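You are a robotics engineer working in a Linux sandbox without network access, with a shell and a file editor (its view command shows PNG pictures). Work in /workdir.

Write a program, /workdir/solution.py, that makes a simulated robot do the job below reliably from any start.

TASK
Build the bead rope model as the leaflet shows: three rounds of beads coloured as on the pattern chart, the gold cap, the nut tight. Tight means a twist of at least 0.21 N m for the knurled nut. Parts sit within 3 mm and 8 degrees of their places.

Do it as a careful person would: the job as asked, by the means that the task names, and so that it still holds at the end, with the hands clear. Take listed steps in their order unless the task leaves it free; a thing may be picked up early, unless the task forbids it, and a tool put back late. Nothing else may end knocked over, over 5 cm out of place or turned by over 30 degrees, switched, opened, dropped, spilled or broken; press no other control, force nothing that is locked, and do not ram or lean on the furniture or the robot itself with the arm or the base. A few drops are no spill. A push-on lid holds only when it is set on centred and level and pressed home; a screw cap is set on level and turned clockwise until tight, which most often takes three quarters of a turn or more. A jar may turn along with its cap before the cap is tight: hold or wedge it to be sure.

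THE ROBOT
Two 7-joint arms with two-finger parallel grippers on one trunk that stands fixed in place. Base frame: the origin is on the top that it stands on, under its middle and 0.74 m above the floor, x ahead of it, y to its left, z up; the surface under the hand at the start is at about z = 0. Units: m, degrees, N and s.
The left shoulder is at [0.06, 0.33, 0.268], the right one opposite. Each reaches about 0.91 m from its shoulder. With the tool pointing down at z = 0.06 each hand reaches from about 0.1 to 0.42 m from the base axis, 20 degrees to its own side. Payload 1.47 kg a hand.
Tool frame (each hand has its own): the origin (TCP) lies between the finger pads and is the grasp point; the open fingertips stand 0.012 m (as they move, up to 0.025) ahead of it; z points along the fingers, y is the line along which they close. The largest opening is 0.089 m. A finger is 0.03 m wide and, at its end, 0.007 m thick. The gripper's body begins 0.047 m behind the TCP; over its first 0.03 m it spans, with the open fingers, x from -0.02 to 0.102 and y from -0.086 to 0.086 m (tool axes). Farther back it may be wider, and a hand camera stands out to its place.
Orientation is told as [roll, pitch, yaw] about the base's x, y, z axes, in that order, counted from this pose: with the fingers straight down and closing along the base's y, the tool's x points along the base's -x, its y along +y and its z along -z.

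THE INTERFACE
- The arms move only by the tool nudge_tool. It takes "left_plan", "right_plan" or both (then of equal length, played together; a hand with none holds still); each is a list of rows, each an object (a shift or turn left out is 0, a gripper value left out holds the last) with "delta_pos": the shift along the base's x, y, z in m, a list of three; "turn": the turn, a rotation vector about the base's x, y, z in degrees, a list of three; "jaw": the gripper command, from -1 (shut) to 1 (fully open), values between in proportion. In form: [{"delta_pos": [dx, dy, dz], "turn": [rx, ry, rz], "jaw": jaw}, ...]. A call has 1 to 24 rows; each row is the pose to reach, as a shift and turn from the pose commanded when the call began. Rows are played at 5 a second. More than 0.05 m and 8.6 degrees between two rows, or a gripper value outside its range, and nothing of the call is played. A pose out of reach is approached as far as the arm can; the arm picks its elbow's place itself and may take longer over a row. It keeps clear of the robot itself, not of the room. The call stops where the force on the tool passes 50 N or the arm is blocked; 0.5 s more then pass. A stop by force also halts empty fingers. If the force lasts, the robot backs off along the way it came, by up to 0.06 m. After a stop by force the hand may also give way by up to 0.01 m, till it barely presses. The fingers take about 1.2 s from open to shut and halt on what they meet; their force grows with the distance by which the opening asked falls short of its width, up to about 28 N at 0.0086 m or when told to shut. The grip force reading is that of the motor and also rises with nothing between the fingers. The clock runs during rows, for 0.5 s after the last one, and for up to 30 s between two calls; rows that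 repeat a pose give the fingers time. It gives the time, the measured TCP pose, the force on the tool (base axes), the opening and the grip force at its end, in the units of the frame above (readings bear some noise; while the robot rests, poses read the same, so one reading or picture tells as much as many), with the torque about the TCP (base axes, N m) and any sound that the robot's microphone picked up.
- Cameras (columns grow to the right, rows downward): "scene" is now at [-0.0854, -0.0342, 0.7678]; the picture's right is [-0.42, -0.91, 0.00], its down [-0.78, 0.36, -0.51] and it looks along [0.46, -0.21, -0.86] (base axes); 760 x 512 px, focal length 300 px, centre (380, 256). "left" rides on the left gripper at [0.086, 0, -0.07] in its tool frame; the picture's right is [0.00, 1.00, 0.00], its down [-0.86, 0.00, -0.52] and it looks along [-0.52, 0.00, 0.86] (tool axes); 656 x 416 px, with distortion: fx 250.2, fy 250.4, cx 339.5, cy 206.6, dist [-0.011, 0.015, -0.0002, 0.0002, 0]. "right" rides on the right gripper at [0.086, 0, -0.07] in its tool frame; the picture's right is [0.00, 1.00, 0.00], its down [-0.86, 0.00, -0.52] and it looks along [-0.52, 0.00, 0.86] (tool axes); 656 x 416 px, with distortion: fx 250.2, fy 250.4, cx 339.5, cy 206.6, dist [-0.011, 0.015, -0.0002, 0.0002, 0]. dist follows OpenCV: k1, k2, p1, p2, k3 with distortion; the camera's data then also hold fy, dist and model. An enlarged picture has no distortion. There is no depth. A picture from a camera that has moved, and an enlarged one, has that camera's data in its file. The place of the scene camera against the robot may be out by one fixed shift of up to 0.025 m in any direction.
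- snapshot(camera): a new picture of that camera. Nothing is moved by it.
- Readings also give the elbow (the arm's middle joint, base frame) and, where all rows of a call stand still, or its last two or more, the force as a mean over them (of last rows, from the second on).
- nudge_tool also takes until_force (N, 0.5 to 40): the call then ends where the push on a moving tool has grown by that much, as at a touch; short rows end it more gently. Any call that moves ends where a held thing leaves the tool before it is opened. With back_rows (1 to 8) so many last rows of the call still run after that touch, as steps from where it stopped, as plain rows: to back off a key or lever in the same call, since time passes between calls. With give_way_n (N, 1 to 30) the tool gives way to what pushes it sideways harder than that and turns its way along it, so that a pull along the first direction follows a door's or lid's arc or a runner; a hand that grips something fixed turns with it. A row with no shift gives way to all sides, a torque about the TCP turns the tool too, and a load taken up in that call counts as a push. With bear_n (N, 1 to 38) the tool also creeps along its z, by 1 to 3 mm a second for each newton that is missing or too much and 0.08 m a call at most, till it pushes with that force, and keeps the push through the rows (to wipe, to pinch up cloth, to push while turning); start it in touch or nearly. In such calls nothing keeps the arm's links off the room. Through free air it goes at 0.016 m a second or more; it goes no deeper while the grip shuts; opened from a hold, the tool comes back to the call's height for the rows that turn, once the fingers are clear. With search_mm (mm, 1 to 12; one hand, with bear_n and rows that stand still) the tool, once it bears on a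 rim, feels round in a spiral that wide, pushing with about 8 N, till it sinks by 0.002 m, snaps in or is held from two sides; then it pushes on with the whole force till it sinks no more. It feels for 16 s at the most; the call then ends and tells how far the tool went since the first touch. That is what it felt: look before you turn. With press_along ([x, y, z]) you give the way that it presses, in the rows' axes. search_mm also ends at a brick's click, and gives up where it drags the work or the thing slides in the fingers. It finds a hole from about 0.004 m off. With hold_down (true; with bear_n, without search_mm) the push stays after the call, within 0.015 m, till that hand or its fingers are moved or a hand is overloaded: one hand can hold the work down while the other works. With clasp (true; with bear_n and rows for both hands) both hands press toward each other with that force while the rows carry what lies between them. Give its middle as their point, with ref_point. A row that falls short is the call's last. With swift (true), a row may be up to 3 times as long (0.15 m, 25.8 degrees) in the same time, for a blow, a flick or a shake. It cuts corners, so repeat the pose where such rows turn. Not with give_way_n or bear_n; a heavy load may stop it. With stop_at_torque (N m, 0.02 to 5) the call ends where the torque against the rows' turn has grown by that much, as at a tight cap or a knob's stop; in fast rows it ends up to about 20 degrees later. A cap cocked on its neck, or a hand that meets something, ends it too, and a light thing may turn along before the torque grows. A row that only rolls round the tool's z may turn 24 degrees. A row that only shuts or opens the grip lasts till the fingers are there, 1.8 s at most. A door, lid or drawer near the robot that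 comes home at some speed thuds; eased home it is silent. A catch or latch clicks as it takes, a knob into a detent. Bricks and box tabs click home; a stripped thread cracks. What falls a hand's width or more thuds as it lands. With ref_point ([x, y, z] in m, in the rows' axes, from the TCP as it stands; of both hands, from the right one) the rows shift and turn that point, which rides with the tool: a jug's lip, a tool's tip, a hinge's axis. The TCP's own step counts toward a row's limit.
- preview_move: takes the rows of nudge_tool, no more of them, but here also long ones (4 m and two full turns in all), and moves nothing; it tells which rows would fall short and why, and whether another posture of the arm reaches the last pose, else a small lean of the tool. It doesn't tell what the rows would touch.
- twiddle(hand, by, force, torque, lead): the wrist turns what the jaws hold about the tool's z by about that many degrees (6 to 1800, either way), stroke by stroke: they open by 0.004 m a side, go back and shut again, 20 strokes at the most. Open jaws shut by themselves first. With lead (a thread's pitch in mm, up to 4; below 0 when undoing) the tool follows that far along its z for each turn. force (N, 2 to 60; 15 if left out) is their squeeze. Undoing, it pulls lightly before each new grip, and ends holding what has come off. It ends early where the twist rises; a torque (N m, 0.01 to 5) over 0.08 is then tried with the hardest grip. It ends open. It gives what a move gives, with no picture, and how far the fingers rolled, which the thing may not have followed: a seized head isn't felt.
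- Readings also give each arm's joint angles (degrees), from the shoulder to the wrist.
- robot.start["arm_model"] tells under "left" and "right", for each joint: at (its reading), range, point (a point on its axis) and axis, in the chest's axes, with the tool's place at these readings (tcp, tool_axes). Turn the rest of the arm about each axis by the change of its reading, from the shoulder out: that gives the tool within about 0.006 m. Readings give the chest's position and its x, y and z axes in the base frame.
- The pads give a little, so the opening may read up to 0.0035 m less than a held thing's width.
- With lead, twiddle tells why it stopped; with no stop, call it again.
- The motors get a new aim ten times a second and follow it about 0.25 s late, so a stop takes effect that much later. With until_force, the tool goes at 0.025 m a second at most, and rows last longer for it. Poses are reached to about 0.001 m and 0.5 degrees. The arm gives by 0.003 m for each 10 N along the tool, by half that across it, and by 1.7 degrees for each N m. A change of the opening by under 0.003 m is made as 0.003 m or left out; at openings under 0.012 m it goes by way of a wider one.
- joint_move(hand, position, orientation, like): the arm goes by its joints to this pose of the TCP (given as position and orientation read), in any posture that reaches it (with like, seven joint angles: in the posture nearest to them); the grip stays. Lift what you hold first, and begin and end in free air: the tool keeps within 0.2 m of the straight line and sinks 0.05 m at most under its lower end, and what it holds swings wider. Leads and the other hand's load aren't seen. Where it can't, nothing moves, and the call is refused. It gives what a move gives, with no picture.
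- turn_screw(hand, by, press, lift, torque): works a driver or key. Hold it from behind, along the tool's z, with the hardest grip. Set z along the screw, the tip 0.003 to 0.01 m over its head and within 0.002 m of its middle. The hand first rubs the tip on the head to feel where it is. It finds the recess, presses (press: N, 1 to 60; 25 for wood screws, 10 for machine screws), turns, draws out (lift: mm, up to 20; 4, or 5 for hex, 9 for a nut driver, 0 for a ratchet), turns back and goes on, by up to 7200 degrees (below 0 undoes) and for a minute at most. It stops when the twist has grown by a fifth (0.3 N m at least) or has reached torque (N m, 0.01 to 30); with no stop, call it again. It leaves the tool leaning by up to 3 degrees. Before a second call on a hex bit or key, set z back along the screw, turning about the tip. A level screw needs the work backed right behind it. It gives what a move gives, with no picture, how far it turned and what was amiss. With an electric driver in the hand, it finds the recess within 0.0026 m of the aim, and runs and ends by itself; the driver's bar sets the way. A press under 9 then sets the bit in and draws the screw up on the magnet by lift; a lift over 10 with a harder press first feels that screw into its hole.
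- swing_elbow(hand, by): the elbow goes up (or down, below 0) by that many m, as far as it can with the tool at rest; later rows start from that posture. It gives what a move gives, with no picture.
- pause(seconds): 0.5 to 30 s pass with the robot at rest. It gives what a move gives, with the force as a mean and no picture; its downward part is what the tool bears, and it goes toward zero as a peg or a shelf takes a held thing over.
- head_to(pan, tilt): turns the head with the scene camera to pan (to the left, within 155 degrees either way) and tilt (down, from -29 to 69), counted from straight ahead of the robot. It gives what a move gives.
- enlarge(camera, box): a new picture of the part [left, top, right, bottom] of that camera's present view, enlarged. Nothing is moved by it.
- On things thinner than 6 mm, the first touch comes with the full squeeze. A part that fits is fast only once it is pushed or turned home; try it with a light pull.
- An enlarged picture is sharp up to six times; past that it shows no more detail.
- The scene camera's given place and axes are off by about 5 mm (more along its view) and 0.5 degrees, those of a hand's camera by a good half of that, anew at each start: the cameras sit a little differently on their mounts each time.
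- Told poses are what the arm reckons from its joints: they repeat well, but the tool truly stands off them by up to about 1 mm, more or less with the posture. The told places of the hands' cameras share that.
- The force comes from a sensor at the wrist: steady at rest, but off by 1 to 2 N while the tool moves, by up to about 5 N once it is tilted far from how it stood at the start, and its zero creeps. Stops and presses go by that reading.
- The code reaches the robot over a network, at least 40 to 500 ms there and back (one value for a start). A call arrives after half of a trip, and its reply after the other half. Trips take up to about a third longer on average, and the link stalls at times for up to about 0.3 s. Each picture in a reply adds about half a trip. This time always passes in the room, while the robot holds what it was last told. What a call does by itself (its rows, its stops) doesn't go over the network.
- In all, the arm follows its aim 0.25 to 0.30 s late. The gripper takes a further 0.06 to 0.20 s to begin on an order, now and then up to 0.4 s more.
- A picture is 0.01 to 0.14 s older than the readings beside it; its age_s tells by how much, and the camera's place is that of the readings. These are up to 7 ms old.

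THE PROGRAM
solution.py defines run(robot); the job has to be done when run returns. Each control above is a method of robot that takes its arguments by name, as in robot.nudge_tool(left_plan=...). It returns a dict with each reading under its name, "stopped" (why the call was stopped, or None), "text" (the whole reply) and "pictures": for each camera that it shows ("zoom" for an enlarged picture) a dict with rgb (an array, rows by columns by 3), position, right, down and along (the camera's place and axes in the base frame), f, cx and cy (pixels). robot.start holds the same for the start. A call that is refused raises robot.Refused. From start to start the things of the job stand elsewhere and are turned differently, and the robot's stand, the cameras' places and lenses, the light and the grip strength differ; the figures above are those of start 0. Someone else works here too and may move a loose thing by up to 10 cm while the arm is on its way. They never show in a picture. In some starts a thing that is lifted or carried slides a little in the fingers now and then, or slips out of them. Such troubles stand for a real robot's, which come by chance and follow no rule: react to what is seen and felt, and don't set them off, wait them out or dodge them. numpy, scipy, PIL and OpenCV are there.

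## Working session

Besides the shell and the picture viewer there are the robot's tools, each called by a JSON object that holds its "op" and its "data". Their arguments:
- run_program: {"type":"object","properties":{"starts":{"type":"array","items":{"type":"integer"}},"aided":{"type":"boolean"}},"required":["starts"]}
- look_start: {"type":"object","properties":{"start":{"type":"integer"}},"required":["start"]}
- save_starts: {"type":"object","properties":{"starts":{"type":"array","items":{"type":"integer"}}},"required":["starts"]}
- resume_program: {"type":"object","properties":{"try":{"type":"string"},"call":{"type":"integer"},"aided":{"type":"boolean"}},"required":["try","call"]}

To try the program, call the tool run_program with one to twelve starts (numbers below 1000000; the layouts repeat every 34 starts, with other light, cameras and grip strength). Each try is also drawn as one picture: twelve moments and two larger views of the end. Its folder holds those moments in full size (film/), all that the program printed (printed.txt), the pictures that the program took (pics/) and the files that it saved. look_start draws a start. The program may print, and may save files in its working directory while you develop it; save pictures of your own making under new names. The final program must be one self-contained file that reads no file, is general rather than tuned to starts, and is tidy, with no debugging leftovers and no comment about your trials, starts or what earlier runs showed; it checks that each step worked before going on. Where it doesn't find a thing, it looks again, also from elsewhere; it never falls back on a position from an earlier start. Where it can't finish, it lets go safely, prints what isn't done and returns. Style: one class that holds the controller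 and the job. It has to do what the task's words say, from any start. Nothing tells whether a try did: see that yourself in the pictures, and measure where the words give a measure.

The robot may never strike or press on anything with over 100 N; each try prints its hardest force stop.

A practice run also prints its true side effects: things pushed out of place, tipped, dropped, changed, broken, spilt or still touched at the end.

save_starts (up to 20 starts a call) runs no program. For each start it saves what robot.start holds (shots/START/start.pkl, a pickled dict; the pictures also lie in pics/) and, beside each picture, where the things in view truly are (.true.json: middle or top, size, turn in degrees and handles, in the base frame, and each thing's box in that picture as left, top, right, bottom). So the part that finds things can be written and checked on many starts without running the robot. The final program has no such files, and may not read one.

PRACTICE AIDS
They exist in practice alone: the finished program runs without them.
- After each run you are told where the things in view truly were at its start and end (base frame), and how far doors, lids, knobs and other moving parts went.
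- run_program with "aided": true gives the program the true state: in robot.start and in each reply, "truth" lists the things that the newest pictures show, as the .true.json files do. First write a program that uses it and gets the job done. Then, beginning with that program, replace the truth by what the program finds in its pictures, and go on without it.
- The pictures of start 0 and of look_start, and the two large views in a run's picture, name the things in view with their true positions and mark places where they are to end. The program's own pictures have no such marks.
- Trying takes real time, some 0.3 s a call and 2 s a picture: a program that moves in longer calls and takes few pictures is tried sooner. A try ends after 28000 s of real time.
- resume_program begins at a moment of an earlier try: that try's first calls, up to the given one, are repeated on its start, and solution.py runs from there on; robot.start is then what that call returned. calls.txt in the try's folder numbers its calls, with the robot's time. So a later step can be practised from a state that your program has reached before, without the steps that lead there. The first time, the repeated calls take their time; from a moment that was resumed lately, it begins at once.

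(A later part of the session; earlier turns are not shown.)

```bash
cd /workdir && sed -n 1,620p solution.py
```

```text
"""Builds the bead rope model: three rounds of beads as on the chart, the gold cap and the nut.

The right hand does the work and is guided by its own camera. A pose is [x, y, z, yaw, pitch] of
the TCP (m, degrees); a positive pitch raises the hand's camera side.
"""
from functools import partial
from itertools import product
from types import SimpleNamespace

import cv2
import numpy as np
from scipy.optimize import least_squares, minimize
from scipy.spatial import ConvexHull
from scipy.spatial.transform import Rotation

UP = np.array([0.0, 0.0, 1.0])
FINGERS_DOWN = np.diag([-1.0, 1.0, -1.0])

# The arms. A twist is the hand's yaw counted from its bearing as seen from the shoulder.
TWISTS = np.arange(20.0, 331.0, 10.0)
SHOULDER_HEIGHT, WRIST_BACK, WRIST_RANGE = 0.268, 0.247, (0.215, 0.70)
HOME, HOME_ANGLES = (0.52, -0.33, 0.36), [0, -3, 0, 99, 0, 85]
LEFT_PARKED = np.array([0.27, 0.17, 0.55, 20.0, 0.0])
LOOKOUTS = [(0.42, -0.27, 0.36), (0.28, -0.12, 0.36), (0.45, -0.48, 0.36)]
TRAVEL_HEIGHTS, FREE_RADIUS = (0.19, 0.24, 0.30, 0.36), 0.55
HOVER = np.array([0, 0, 0.06, 0, 0])
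GRIP_OPENING, SPARE_OPENING, WIDEST_OPENING = 0.01, 0.015, 0.089

# The stand: a wooden disc with six pins round a rod. Shapes are solids of revolution, as (radius, height) pairs.
STAND_SHAPE = [(0.0677, 0.012), (0.0677, 0.02), (0.057, 0.028)]
STAND_RADIUS, STAND_FLOOR = 0.068, 0.026
PIN_RING, PIN_RADIUS, PIN_TOP = 0.033, 0.0025, 0.102
ROD_RADIUS, ROD_TOP = 0.003, 0.135
CAP_SEAT, NUT_SEAT, VIEW_HEIGHT = 0.092, 0.127, 0.2

# The nut: the hand's height and twists on it, the push (N) that keeps the stand from turning along, and torques (N m)
# that exceed the 0.21 asked for by the sensor's noise and by a good margin.
NUT_GRIP, NUT_TWISTS, NUT_PRESS = 0.149, np.array([310, 285, 250]), 8
TIGHT_TORQUE, AMPLE_TORQUE = 0.225, 0.26

# The parts. A part's middle lies on its axis, at the height `middle` over its foot; it is gripped there, where it is
# `width` wide, with the fingertips `depth` lower. Its rings are the circles that show as edges on its top.
BEAD = SimpleNamespace(radius=0.0144, height=0.022, middle=0.011, width=0.0288, depth=0.0065,
                       shape=[(0.0144 - 0.0042 * abs(t) ** 2.7, 0.011 * (t + 1)) for t in np.linspace(-1, 1, 11)],
                       rings=[(0.0102, 0.0222), (0.0049, 0.0222)])
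CAP = SimpleNamespace(radius=0.0405, height=0.035, middle=0.029, width=0.022, depth=0.006,
                      shape=[(0.0403, 0.001), (0.0405, 0.007), (0.038, 0.0158)],
                      rings=[(0.0379, 0.0158), (0.01, 0.0351), (0.0038, 0.0351)])
NUT = SimpleNamespace(radius=0.0153, height=0.026, middle=0.011, width=0.0306, depth=0.007,
                      shape=[(0.01, 0), (0.01465, 0.005), (0.015, 0.0161), (0.012, 0.0236), (0.006, 0.0258)], rings=[])
NUT_TILTS = (0, 52, 90, 122, 160, 180)
COLOURS = ("pink", "yellow", "teal")
PARTS = dict(dict.fromkeys(COLOURS, BEAD), cap=CAP, nut=NUT)
HUES = {"pink": (-45, 0), "yellow": (31, 68), "teal": (160, 205), "wood": (8, 30)}
BLOB_HEIGHT = 0.012

# The two leaning boards. Marks are (across, up, half width, half height, brightness) of their drawings.
BOARD_LEAN, BOARD_HEIGHT, BOARD_DEPTH = np.radians(60), 0.30, 0.2
CHART_DOTS = np.array([[(0.0275 + 0.0303 * np.cos(k * np.pi / 3), 0.0536 + 0.0923 * row + 0.0303 * np.sin(k * np.pi / 3))
                        for k in range(6)] for row in range(3)])
BOARDS = {
    "chart": (0.17, [(u, v, 0.014, 0.014, 0.25) for u, v in CHART_DOTS.reshape(-1, 2)]
              + [(-0.055, v, 0.008, 0.015, 0.4) for v in CHART_DOTS[:, 0, 1] + 0.012]),
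    "leaflet": (0.42, [(-0.153, 0.183, 0.043, 0.031, 0.15), (-0.051, 0.19, 0.043, 0.037, 0.4),
                       (0.052, 0.195, 0.04, 0.042, 0.4), (0.153, 0.197, 0.038, 0.044, 0.4),
                       (-0.152, 0.062, 0.036, 0.045, 0.4), (-0.051, 0.074, 0.018, 0.018, 0.15),
                       (-0.051, 0.015, 0.045, 0.03, 0.5), (0.052, 0.066, 0.044, 0.046, 0.15),
                       (0.154, 0.071, 0.046, 0.046, 0.15)]),
}


class BeadRope:
    """The controller and the job."""

    def __init__(self, robot):
        self.robot, self.state = robot, dict(robot.start)
        self.arm = robot.start["arm_model"]["right"]
        self.shoulders = {hand: np.array(robot.start["arm_model"][hand]["point"][0][:2]) for hand in ("left", "right")}
        self.lenses = {hand: self.lens_of(robot.start["pictures"][hand], hand) for hand in ("left", "right")}
        self.mount = {hand: np.zeros(6) for hand in ("left", "right")}
        self.white, self.calibrated, self.stand_sure = {}, False, False
        self.boards, self.stand, self.things, self.visited = {}, None, [], []
        self.lookouts, self.not_found = list(LOOKOUTS), 0
        self.plan, self.filled = None, [0] * 6
        self.capped, self.nut_on, self.snug, self.torques = False, False, False, []
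        self.held, self.grip_marks, self.tried_yaws = None, [], []

    # ------------------------------------------------------------------ moving

    def order(self, control, **arguments):
        reply = getattr(self.robot, control)(**arguments)
        self.state.update(reply)
        return reply

    def tool(self, hand="right"):
        """The measured place and axes of a hand's TCP."""
        turn = Rotation.from_euler("xyz", self.state[hand + "_orientation"], degrees=True)
        return np.array(self.state[hand + "_position"], float), turn.as_matrix() @ FINGERS_DOWN

    def pose(self, hand="right"):
        _, pitch, yaw = self.state[hand + "_orientation"]
        return np.array([*self.state[hand + "_position"], yaw, pitch])

    def width(self, hand="right"):
        return self.state[hand + "_gripper_width"]

    @staticmethod
    def unit(degrees):
        angle = np.radians(degrees)
        return np.stack([np.cos(angle), np.sin(angle), np.zeros_like(angle)], -1)

    @staticmethod
    def axes_of(poses):
        return Rotation.from_euler("yz", np.asarray(poses)[..., [4, 3]], degrees=True).as_matrix() @ FINGERS_DOWN

    @staticmethod
    def raised(pose, height):
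        return np.array([pose[0], pose[1], height, pose[3], pose[4]])

    @staticmethod
    def fingertip(width):
        """How far the fingertips stand ahead of the TCP at this opening."""
        return np.sqrt(0.055 ** 2 - (width / 2 - 0.009) ** 2) - 0.0299

    def bearing(self, place, hand="right"):
        dx, dy = np.moveaxis(np.asarray(place)[..., :2] - self.shoulders[hand], -1, 0)
        return np.degrees(np.arctan2(dy, dx))

    def polar_radius(self, place, hand="right"):
        return np.linalg.norm(place[..., :2] - self.shoulders[hand], axis=-1)

    def polar(self, pose, hand="right"):
        """A pose as bearing, radius, height, twist and pitch about the shoulder.

        A twist near the wrist's stop is counted on the side on which the wrist now is.
        """
        bearing = self.bearing(pose, hand)
        least = 15 if self.state[hand + "_joint angles"][6] * (1 if hand == "right" else -1) < 0 else -25
        twist = (pose[3] - bearing - least) % 360 + least
        return np.array([bearing, self.polar_radius(pose, hand), pose[2], twist, pose[4]])

    def from_polar(self, polar, hand="right"):
        bearing, radius, height, twist, pitch = polar
        return np.array([*(self.shoulders[hand] + radius * self.unit(bearing)[:2]), height, bearing + twist, pitch])

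    def workable(self, poses):
        """Those of the poses that have the wrist within its range, and don't point so far outward that it flips."""
        fingers = self.axes_of(poses)[:, :, 2]
        wrists, outward = poses[:, :3] - WRIST_BACK * fingers, (fingers * self.unit(self.bearing(poses))).sum(1)
        radius, twist = self.polar_radius(wrists), (poses[:, 3] - self.bearing(poses)) % 360
        return poses[(radius > WRIST_RANGE[0]) & (np.hypot(radius, wrists[:, 2] - SHOULDER_HEIGHT) < WRIST_RANGE[1])
                     & (twist > TWISTS[0] - 5) & (twist < TWISTS[-1] + 5) & (outward < np.clip(radius, 0.35, 0.6))]

    def drawn_in(self, pose):
        """The pose, moved along its bearing and tilted back to where the hand can swing and turn freely."""
        polar = self.polar(pose)
        polar[4] = np.clip(polar[4], -20, 20)
        polar[1] = np.clip(polar[1], 0.27, np.sqrt(WRIST_RANGE[1] ** 2 - (pose[2] + WRIST_BACK - SHOULDER_HEIGHT) ** 2) - 0.02)
        return self.from_polar(polar)

    def path(self, ways, hand="right", step=0.04, turn=8.0):
        """Poses from the present one through the given ones, on arcs about the shoulder and within the wrist's range."""
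        poses, start = [], self.polar(self.pose(hand), hand)
        for way in ways:
            end = self.polar(way, hand)
            bearing, radius, height, twist, pitch = end - start
            length = np.linalg.norm([np.radians(bearing) * max(start[1], end[1]), radius, height])
            count = int(np.ceil(max(length / step, np.hypot(bearing + twist, pitch) / turn, 1)))
            poses += [self.from_polar(polar, hand) for polar in np.linspace(start, end, count + 1)[1:]]
            start = end
        return np.array(poses)

    def rows(self, poses, hand="right", opening=None):
        place, axes = self.tool(hand)
        turns = Rotation.from_matrix(self.axes_of(poses) @ axes.T).as_rotvec(degrees=True)
        jaw = {} if opening is None else {"jaw": self.jaw(opening)}
        return [{"delta_pos": (pose[:3] - place).tolist(), "turn": turn.tolist(), **jaw} for pose, turn in zip(poses, turns)]

    @staticmethod
    def jaw(opening):
        return float(np.clip(opening / 0.0445 - 1, -1, 1))

    def go(self, *ways, hand="right", opening=None, step=0.04, **options):
        """Moves through the poses; gives the reason why it was stopped, or None."""
        poses = self.path(ways, hand, step)
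        for part in np.array_split(poses, int(np.ceil(len(poses) / 22))):
            stopped = self.order("nudge_tool", **{hand + "_plan": self.rows(part, hand, opening)}, **options)["stopped"]
            if stopped:
                return stopped
        return None

    def arm_points(self, angles):
        """The TCP and a point on each of the tool's axes, at these joint angles of the right arm."""
        points = self.arm["tcp"] + 0.2 * np.vstack([np.zeros(3), self.arm["tool_axes"]])
        for point, axis, change in list(zip(self.arm["point"], self.arm["axis"], angles - np.array(self.arm["at"])))[::-1]:
            points = point + Rotation.from_rotvec(np.multiply(axis, change), degrees=True).apply(points - point)
        return points

    def right_posture(self):
        """With the tool at rest, turns the upper arm back till the elbow is over the line from shoulder to hand."""
        angles = np.array(self.state["right_joint angles"], float)
        place, orientation, wanted = self.state["right_position"], self.state["right_orientation"], self.arm_points(angles)
        if abs(angles[2]) < 18:
            return
        for third in np.linspace(angles[2], 0, int(abs(angles[2]) / 22) + 2)[1:]:
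            others = least_squares(lambda rest: (self.arm_points(np.insert(rest, 2, third)) - wanted).ravel(),
                                   np.delete(angles, 2))
            angles = np.insert(others.x, 2, third)
            low, high = np.transpose(self.arm["range"])
            if others.cost > 1e-6 or (angles < low).any() or (angles > high).any():
                return
            try:
                self.order("joint_move", hand="right", position=place, orientation=orientation, like=angles.tolist())
            except self.robot.Refused:
                return

    def is_wound_up(self):
        """Tells whether the right arm's wrist has flipped over or its upper arm has turned far aside."""
        angles = self.state["right_joint angles"]
        return angles[5] < 0 or abs(angles[2]) > 60

    def unwind(self):
        """Brings the right arm back to its plain posture, high over the desk."""
        twist = np.clip(self.polar(self.pose())[3], TWISTS[0], TWISTS[-1])
        self.go(self.drawn_in(self.pose()), self.drawn_in(self.raised(self.pose(), HOME[2])), np.array([*HOME, twist, 0]))
        self.order("joint_move", hand="right", position=list(HOME), orientation=[0, 0, (twist + 180) % 360 - 180],
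                   like=[*HOME_ANGLES, 180 - twist])

    def settle(self, pose):
        """Goes to a pose close by, exactly."""
        for _ in range(4):
            stopped = self.go(pose, pose, step=0.01)
            if stopped or np.linalg.norm(self.pose()[:2] - pose[:2]) < 0.00035:
                return stopped
        return None

    def set_opening(self, opening, hand="right"):
        self.order("nudge_tool", **{hand + "_plan": [{"jaw": self.jaw(opening)}] * 2})

    def in_reach(self, ways, hand="right"):
        poses = self.path(ways, hand, step=0.15, turn=35)
        return "every row is in reach" in self.robot.preview_move(**{hand + "_plan": self.rows(poses, hand)})["text"]

    # ------------------------------------------------------------------ keeping clear

    @classmethod
    def solid(cls, shape, count=60):
        """Points on the circles of a solid of revolution."""
        circle = cls.unit(np.arange(count) * 360 / count)
        return np.concatenate([radius * circle + height * UP for radius, height in shape])

    @staticmethod
    def balls(points, radius):
        points = np.reshape(points, (-1, 3))
        return np.column_stack([points, np.full(len(points), radius)])

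    def pin_foot(self, pin):
        """Where a pin stands on the desk's plane; no pin means the centre rod."""
        middle = self.stand * [1, 1, 0]
        return middle if pin is None else middle + PIN_RING * self.unit(self.stand[2] + 60.0 * pin)

    def bead_seat(self, pin, level):
        return self.pin_foot(pin) + UP * (STAND_FLOOR + (level + 0.5) * BEAD.height)

    def stand_balls(self):
        """Balls (x, y, z, radius) that cover the stand and what is on it."""
        middle = self.pin_foot(None)
        balls = [self.balls(middle + self.solid([(0.056, 0.016)], 24), 0.014)]
        for pin, top, radius in [(pin, PIN_TOP, PIN_RADIUS) for pin in range(6)] + [(None, ROD_TOP, ROD_RADIUS)]:
            balls.append(self.balls(self.pin_foot(pin) + np.arange(top - radius, STAND_FLOOR, -0.004)[:, None] * UP, radius))
        balls.append(self.balls([self.bead_seat(pin, level) for pin in range(6) for level in range(self.filled[pin])],
                                BEAD.radius))
        if self.capped:
            balls.append(self.balls(middle + self.solid([(CAP.radius - 0.008, 0.102)], 18), 0.009))
        if self.nut_on:
            balls.append(self.balls(middle + (NUT_SEAT + NUT.radius) * UP, NUT.radius))
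        return np.vstack(balls)

    def robot_balls(self):
        """Balls that cover the right arm's column and the mast: its round foot, the plate over that and its pole."""
        heights = np.arange(0, 0.3, 0.02)[:, None] * UP
        foot = self.solid([(0.047, z) for z in (0.003, 0.018, 0.033)] + [(0.037, z) for z in (0.048, 0.063)], 36)
< truncated lines 283-375 >
...icture["f"],
                               centre=np.array([picture["cx"], picture["cy"]]), size=np.array(picture["rgb"].shape[1::-1]))

    def view_from(self, tool, opening, hand="right", lens=None):
        """The geometry of a picture taken at this place and axes of the TCP, with a mask of the hand's own fingers."""
        lens = lens or self.lenses[hand]
        place, axes = tool
        view = SimpleNamespace(f=lens.f, centre=lens.centre, size=lens.size, hand=hand, tool=tool,
                               told=(place + axes @ self.lenses[hand].place, axes @ self.lenses[hand].axes),
                               fingers=np.zeros(lens.size[::-1], np.uint8))
        face, tip = opening / 2, self.fingertip(opening)
        pad = [(x, face + thick, tip - back) for x in (-0.015, 0.015)
               for thick, back in ((0, 0), (0.007, 0), (0, 0.04), (0.014, 0.04))]
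        links = [(x, y, z) for x in (-0.018, 0.018) for y, z in (
            (face + 0.002, tip - 0.04), (face + 0.018, tip - 0.038), (face + 0.037, tip - 0.06), (0.05, -0.09), (0.012, -0.08))]
        margin = 0.0005 if self.calibrated and hand == "right" else 0.005
        for part in (pad, links):
            for side in (-1, 1):
                self.paint(view, view.fingers, place + np.multiply(part, [1, side, 1]) @ axes.T, margin)
        return view

    def make_view(self, picture, hand="right"):
        """A picture just taken, undistorted and white-balanced, with its geometry."""
        lens = self.lens_of(picture, hand)
        view = self.view_from(self.tool(hand), self.width(hand), hand, lens)
        rgb = np.asarray(picture["rgb"], np.float32) / 255
        if picture.get("dist") is not None:
            matrix = np.array([[lens.f, 0, lens.centre[0]], [0, lens.f, lens.centre[1]], [0, 0, 1]])
            told = matrix + np.diag([0, picture.get("fy", lens.f) - lens.f, 0])
            maps = cv2.initUndistortRectifyMap(told, np.asarray(picture["dist"], float), None, matrix,
                                               tuple(map(int, lens.size)), cv2.CV_32FC1)
            rgb = cv2.remap(rgb, *maps, cv2.INTER_LINEAR, borderMode=cv2.BORDER_REPLICATE)
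            view.fingers[(np.minimum(*maps) < 0) | (maps[0] > lens.size[0] - 1) | (maps[1] > lens.size[1] - 1)] = 1
        if hand not in self.white:
            _, saturation, value = cv2.split(cv2.cvtColor(rgb, cv2.COLOR_RGB2HSV))
            grey = rgb[(saturation < 0.3) & (value > 0.2) & (value < 0.9)]
            self.white[hand] = np.median(grey / grey.mean(1, keepdims=True), 0) if len(grey) else np.ones(3, np.float32)
        view.rgb = rgb / self.white[hand]
        view.hsv = cv2.cvtColor(cv2.GaussianBlur(view.rgb, (0, 0), 0.6), cv2.COLOR_RGB2HSV)
        view.hsv[..., 0] = (view.hsv[..., 0] + 90) % 360 - 90
        return view

    def look(self, hand="right"):
        return self.make_view(self.robot.snapshot(camera=hand)["pictures"][hand], hand)

    def look_closely(self, points):
        """An enlarged picture of these points, taken at rest."""
        self.order("pause", seconds=0.5)
        whole = self.view_from(self.tool(), self.width())
        pixels = self.project(whole, points).clip(0, whole.size)
        share = np.clip((np.ptp(pixels, axis=0) / whole.size).max(), 0.17, 1)
        corner = np.clip((pixels.min(0) + pixels.max(0) - share * whole.size) / 2, 0, (1 - share) * whole.size)
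        box = [int(value) for value in (*corner, *(corner + share * whole.size))]
        return self.make_view(self.robot.enlarge(camera="right", box=box)["pictures"]["zoom"])

    def camera(self, view, mount=None):
        """Place and axes of a view's camera, corrected by how it sits on its mount."""
        mount = self.mount[view.hand] if mount is None else mount
        place, axes = view.told
        return place + axes @ mount[:3], axes @ Rotation.from_rotvec(mount[3:]).as_matrix()

    def project(self, view, points, mount=None):
        place, axes = self.camera(view, mount)
        local = (points - place) @ axes
        return view.centre + view.f * local[..., :2] / np.maximum(local[..., 2:], 1e-3)

    def on_level(self, view, pixel, height):
        """Where a pixel's ray meets a level plane, or None."""
        place, axes = self.camera(view)
        ray = axes @ np.append((pixel - view.centre) / view.f, 1)
        return place + ray * (height - place[2]) / ray[2] if ray[2] < -0.2 * np.linalg.norm(ray) else None

    def scale(self, view, points):
        """Pixels to a metre at these points."""
        place, axes = self.camera(view)
        return view.f / np.maximum((points - place) @ axes[:, 2], 1e-3)

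    def paint(self, view, mask, points, margin=0.0):
        """Marks the picture of the points' convex hull, grown by the margin, in a mask."""
        place, axes = self.camera(view)
        points = (points[:, None] + margin * np.vstack([axes.T[:2], -axes.T[:2]])).reshape(-1, 3)
        depth = (points - place) @ axes[:, 2]
        ahead, behind = points[depth >= 0.01], points[depth < 0.01]
        if not len(ahead):
            return
        if len(behind):
            share = (depth[depth >= 0.01, None] - 0.01) / (depth[depth >= 0.01, None] - depth[depth < 0.01])
            ahead = np.vstack([ahead, (ahead[:, None] + share[..., None] * (behind - ahead[:, None])).reshape(-1, 3)])
        hull = cv2.convexHull(np.round(self.project(view, ahead)).clip(-30000, 30000).astype(np.int32))
        cv2.fillConvexPoly(mask, hull, 1)
        cv2.polylines(mask, [hull], True, 1, 2)

    @staticmethod
    def unmasked(view, pixels, mask, border=2):
        inside = ((pixels >= border) & (pixels < view.size - 1 - border)).all(-1)
        column, row = np.moveaxis(np.clip(pixels + 0.5, 0, view.size - 1).astype(int), -1, 0)
        return inside & (mask[row, column] == 0)

    @staticmethod
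    def sample(image, pixels):
        flat = np.float32(pixels).reshape(len(pixels), -1, 2)
        values = cv2.remap(image, flat[..., 0], flat[..., 1], cv2.INTER_LINEAR, borderMode=cv2.BORDER_REPLICATE)
        return values.reshape(pixels.shape[:-1] + image.shape[2:])

    @staticmethod
    def tinted(hsv, name):
        low, high = HUES[name]
        least = {"wood": 0.2, "yellow": 0.4}.get(name, 0.3)
        return (hsv[..., 0] > low) & (hsv[..., 0] < high) & (hsv[..., 1] > least) & (hsv[..., 2] > 0.07)

    # ------------------------------------------------------------------ the boards

    @classmethod
    def board_points(cls, pose, spots):
        """Points (across, up) of a board that stands at pose = [x, y, heading of its lower edge]."""
        pose = np.asarray(pose)[..., None, :]
        slope = cls.unit(pose[..., 2] + 90) * np.cos(BOARD_LEAN) + UP * np.sin(BOARD_LEAN)
        return pose * [1, 1, 0] + spots[:, :1] * cls.unit(pose[..., 2]) + spots[:, 1:] * slope

    def board_corners(self, name):
        """The corners of a board, from a bead's height up, and the points on the desk under its upper ones."""
        half = BOARDS[name][0] / 2
        front = self.board_points(self.boards[name], np.array(list(product((-half, half), (BEAD.height, BOARD_HEIGHT)))))
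        return np.vstack([front, front[1::2] * [1, 1, 0]])

    def find_board(self, name, views):
        """The pose at which the board's drawings match the views best, or None."""
        width, marks = BOARDS[name]

        def pattern(pitch):
            across, up = np.arange(pitch / 2, width, pitch) - width / 2, np.arange(pitch / 2, 0.27, pitch)
            spots = np.stack(np.meshgrid(across, up), -1).reshape(-1, 2)
            shade = np.ones(len(spots))
            for u, v, a, b, level in marks:
                depth = (1 - np.linalg.norm((spots - (u, v)) / (a, b), axis=1)) * min(a, b)
                shade = np.minimum(shade, 1 - (1 - level) * np.clip(0.5 + depth / 0.008, 0, 1))
            return spots, shade

        def score(poses, spots, shade):
            points, total = self.board_points(poses, spots), 0
            for view, image in zip(views, images):
                pixels = self.project(view, points)
                seen = self.unmasked(view, pixels, view.fingers)
                count = seen.sum(-1, keepdims=True) + 1e-6
                values = self.sample(image, pixels.clip(-9, 9999))
                a, b = ((x - (x * seen).sum(-1, keepdims=True) / count) * seen for x in (values, shade))
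                match = (a * b).sum(-1) / np.sqrt(((a * a).sum(-1) + 0.02 * count[:, 0]) * ((b * b).sum(-1) + 0.01))
                total = total + np.maximum(match, 0) ** 3 * count[:, 0] / len(shade)
            return total

        images = [np.log(cv2.GaussianBlur(view.rgb.min(2), (0, 0), 1.5) + 0.03) for view in views]
        step = width / 12
        grid = np.stack(np.meshgrid(np.arange(0.2, 1.0, step), np.arange(-0.7, 0.4, step), np.arange(-60, 61, 10)), -1)
        grid = grid.reshape(-1, 3)
        grid[:, 2] += np.degrees(np.arctan2(grid[:, 1], grid[:, 0])) - 60
        spots, shade = pattern(width / 20)
        coarse = np.concatenate([np.flatnonzero(part)[::max(part.sum() // 25, 1)] for part in (shade < 0.5, shade > 0.95)])
        scores = np.concatenate([score(part, spots[coarse], shade[coarse])
                                 for part in np.array_split(grid, len(grid) // 2000 + 1)])
        near = grid[np.argsort(-scores)[:300]]
        near = near[np.argsort(-score(near, spots, shade))[:4]]
        best = min((minimize(lambda pose: -score(pose[None], spots, shade)[0], start, method="Nelder-Mead",
                             options={"initial_simplex": start + np.vstack([np.zeros(3), np.diag([0.01, 0.01, 5])]),
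                                      "xatol": 0.05, "fatol": 0.002}) for start in near), key=lambda result: result.fun)
        return best.x if -best.fun > 0.5 else None

    def read_chart(self, views):
        """The colours of the three rounds, anticlockwise from the chart's right; None if a dot is unclear."""
        around = np.array([(0, 0), (1, 0), (-1, 0), (0, 1), (0, -1)]) * 0.004
        points = self.board_points(self.boards["chart"], (CHART_DOTS[:, :, None] + around).reshape(-1, 2))
        votes = np.zeros((len(COLOURS), len(points)))
        for view in views:
            pixels = self.project(view, points)
            hsv = self.sample(view.hsv, pixels.clip(-9, 9999))
            votes += [self.tinted(hsv, colour) & self.unmasked(view, pixels, view.fingers) for colour in COLOURS]
        votes = votes.reshape(len(COLOURS), 3, 6, -1).sum(-1)
        if (votes.max(0) < np.maximum(4, 0.75 * votes.sum(0))).any():
            return None
        return [[COLOURS[k] for k in row] for row in votes.argmax(0)]

    # ------------------------------------------------------------------ things on the desk

    def blind_mask(self, view):
        """Pixels in which the desk isn't seen: the fingers, the boards and the stand."""
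        mask = view.fingers.copy()
        for name in self.boards:
            self.paint(view, mask, self.board_corners(name)[:4], 0.003)
        if self.held is not None:
            self.paint(view, mask, self.held_points(view.tool, 0.003))
        if self.stand is not None:
            shape = [(PIN_RING + BEAD.radius, z) for z in (STAND_FLOOR, STAND_FLOOR + BEAD.height * max(self.filled))]
            self.paint(view, mask, self.pin_foot(None) + self.solid(shape, 24), 0.002)
            if self.capped:
                self.paint(view, mask, self.pin_foot(None) + self.solid([(CAP.radius, 0.09), (CAP.radius, 0.13)], 24), 0.002)
        return mask

    def blobs(self, view, kind, mask, blind, split=True):
        """The round patches of a mask that are as large as a part of this kind would be there."""
        found, near_blind = [], cv2.dilate(blind, np.ones((3, 3), np.uint8))
        for contour in cv2.findContours(np.uint8(mask & (blind == 0)), cv2.RETR_EXTERNAL, cv2.CHAIN_APPROX_NONE)[0]:
            hull = cv2.convexHull(contour)
            moments = cv2.moments(hull)
            if moments["m00"] < 20:
                continue
            pixel = np.array([moments["m10"], moments["m01"]]) / moments["m00"]
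            place = self.on_level(view, pixel, BLOB_HEIGHT)
            if place is None or not (-0.2 < place[0] < 1.0 and -0.85 < place[1] < 0.4):
                continue
            slant = np.hypot(1, np.linalg.norm(pixel - view.centre) / view.f)
            radius = PARTS[kind].radius * self.scale(view, place)
            size = (moments["m00"] + cv2.arcLength(hull, True) / 2) / (np.pi * radius ** 2 * slant)
            spread = np.linalg.eigvalsh([[moments["mu20"], moments["mu11"]], [moments["mu11"], moments["mu02"]]])
            cut = 1 - self.unmasked(view, contour[:, 0].astype(float), near_blind, 1).mean()
            if 0.55 < size < 1.55 and spread[1] < (1.5 * slant) ** 2 * spread[0] and cut < 0.15:
                if self.stands_out(view, kind, contour[:, 0] - pixel, pixel):
                    found.append(SimpleNamespace(kind=kind, place=place, range=np.linalg.norm(place - self.camera(view)[0])))
            elif split and 1 < size < 6 and radius > 6:
                for piece in self.pieces(view, contour, 0.65 * radius):
                    found += self.blobs(view, kind, piece, blind, split=False)
        return found

    def stands_out(self, view, kind, spokes, pixel):
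        """Tells a part from a shadow or a stain: it has a sharp outline, and the nut is dark and grey all over."""
        outward = spokes / (np.linalg.norm(spokes, axis=1, keepdims=True) + 1e-9)
        inner, outer = (np.log(self.sample(view.rgb, pixel + spokes + step * outward) + 0.03) for step in (-2.5, 3))
        sharpness = np.median(np.linalg.norm(outer - inner, axis=1))
        if kind != "nut":
            return sharpness > 0.3
        return sharpness > 0.5 and np.median(self.sample(view.hsv, pixel + 0.6 * spokes)[:, 1]) < 0.25

    @staticmethod
    def pieces(view, contour, neck):
        """Masks of the parts of a patch that hang together by narrow necks."""
        patch = cv2.drawContours(np.zeros_like(view.fingers), [contour], 0, 1, -1)
        count, cores = cv2.connectedComponents(np.uint8(cv2.distanceTransform(patch, cv2.DIST_L2, 5) > neck))
        return [cv2.distanceTransform(np.uint8(cores != core), cv2.DIST_L2, 5) < neck for core in range(1, count)]

    def masks(self, view):
        """For each kind of part, masks of the pixels that have its colour, the widest last."""
        masks = {colour: [self.tinted(view.hsv, colour)] for colour in COLOURS}
        value = view.hsv[..., 2]
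        span = int(6 * NUT.radius * view.f / self.camera(view)[0][2]) | 1
        desk = cv2.morphologyEx(value, cv2.MORPH_CLOSE, np.ones((span, span), np.uint8))
        plain = (view.hsv[..., 1] < 0.4) & ~np.any([mask[0] for mask in masks.values()], 0) | (value < 0.07)
        return dict(masks, cap=masks["yellow"], nut=[(value < share * desk) & plain for share in (0.35, 0.45, 0.55)])
```

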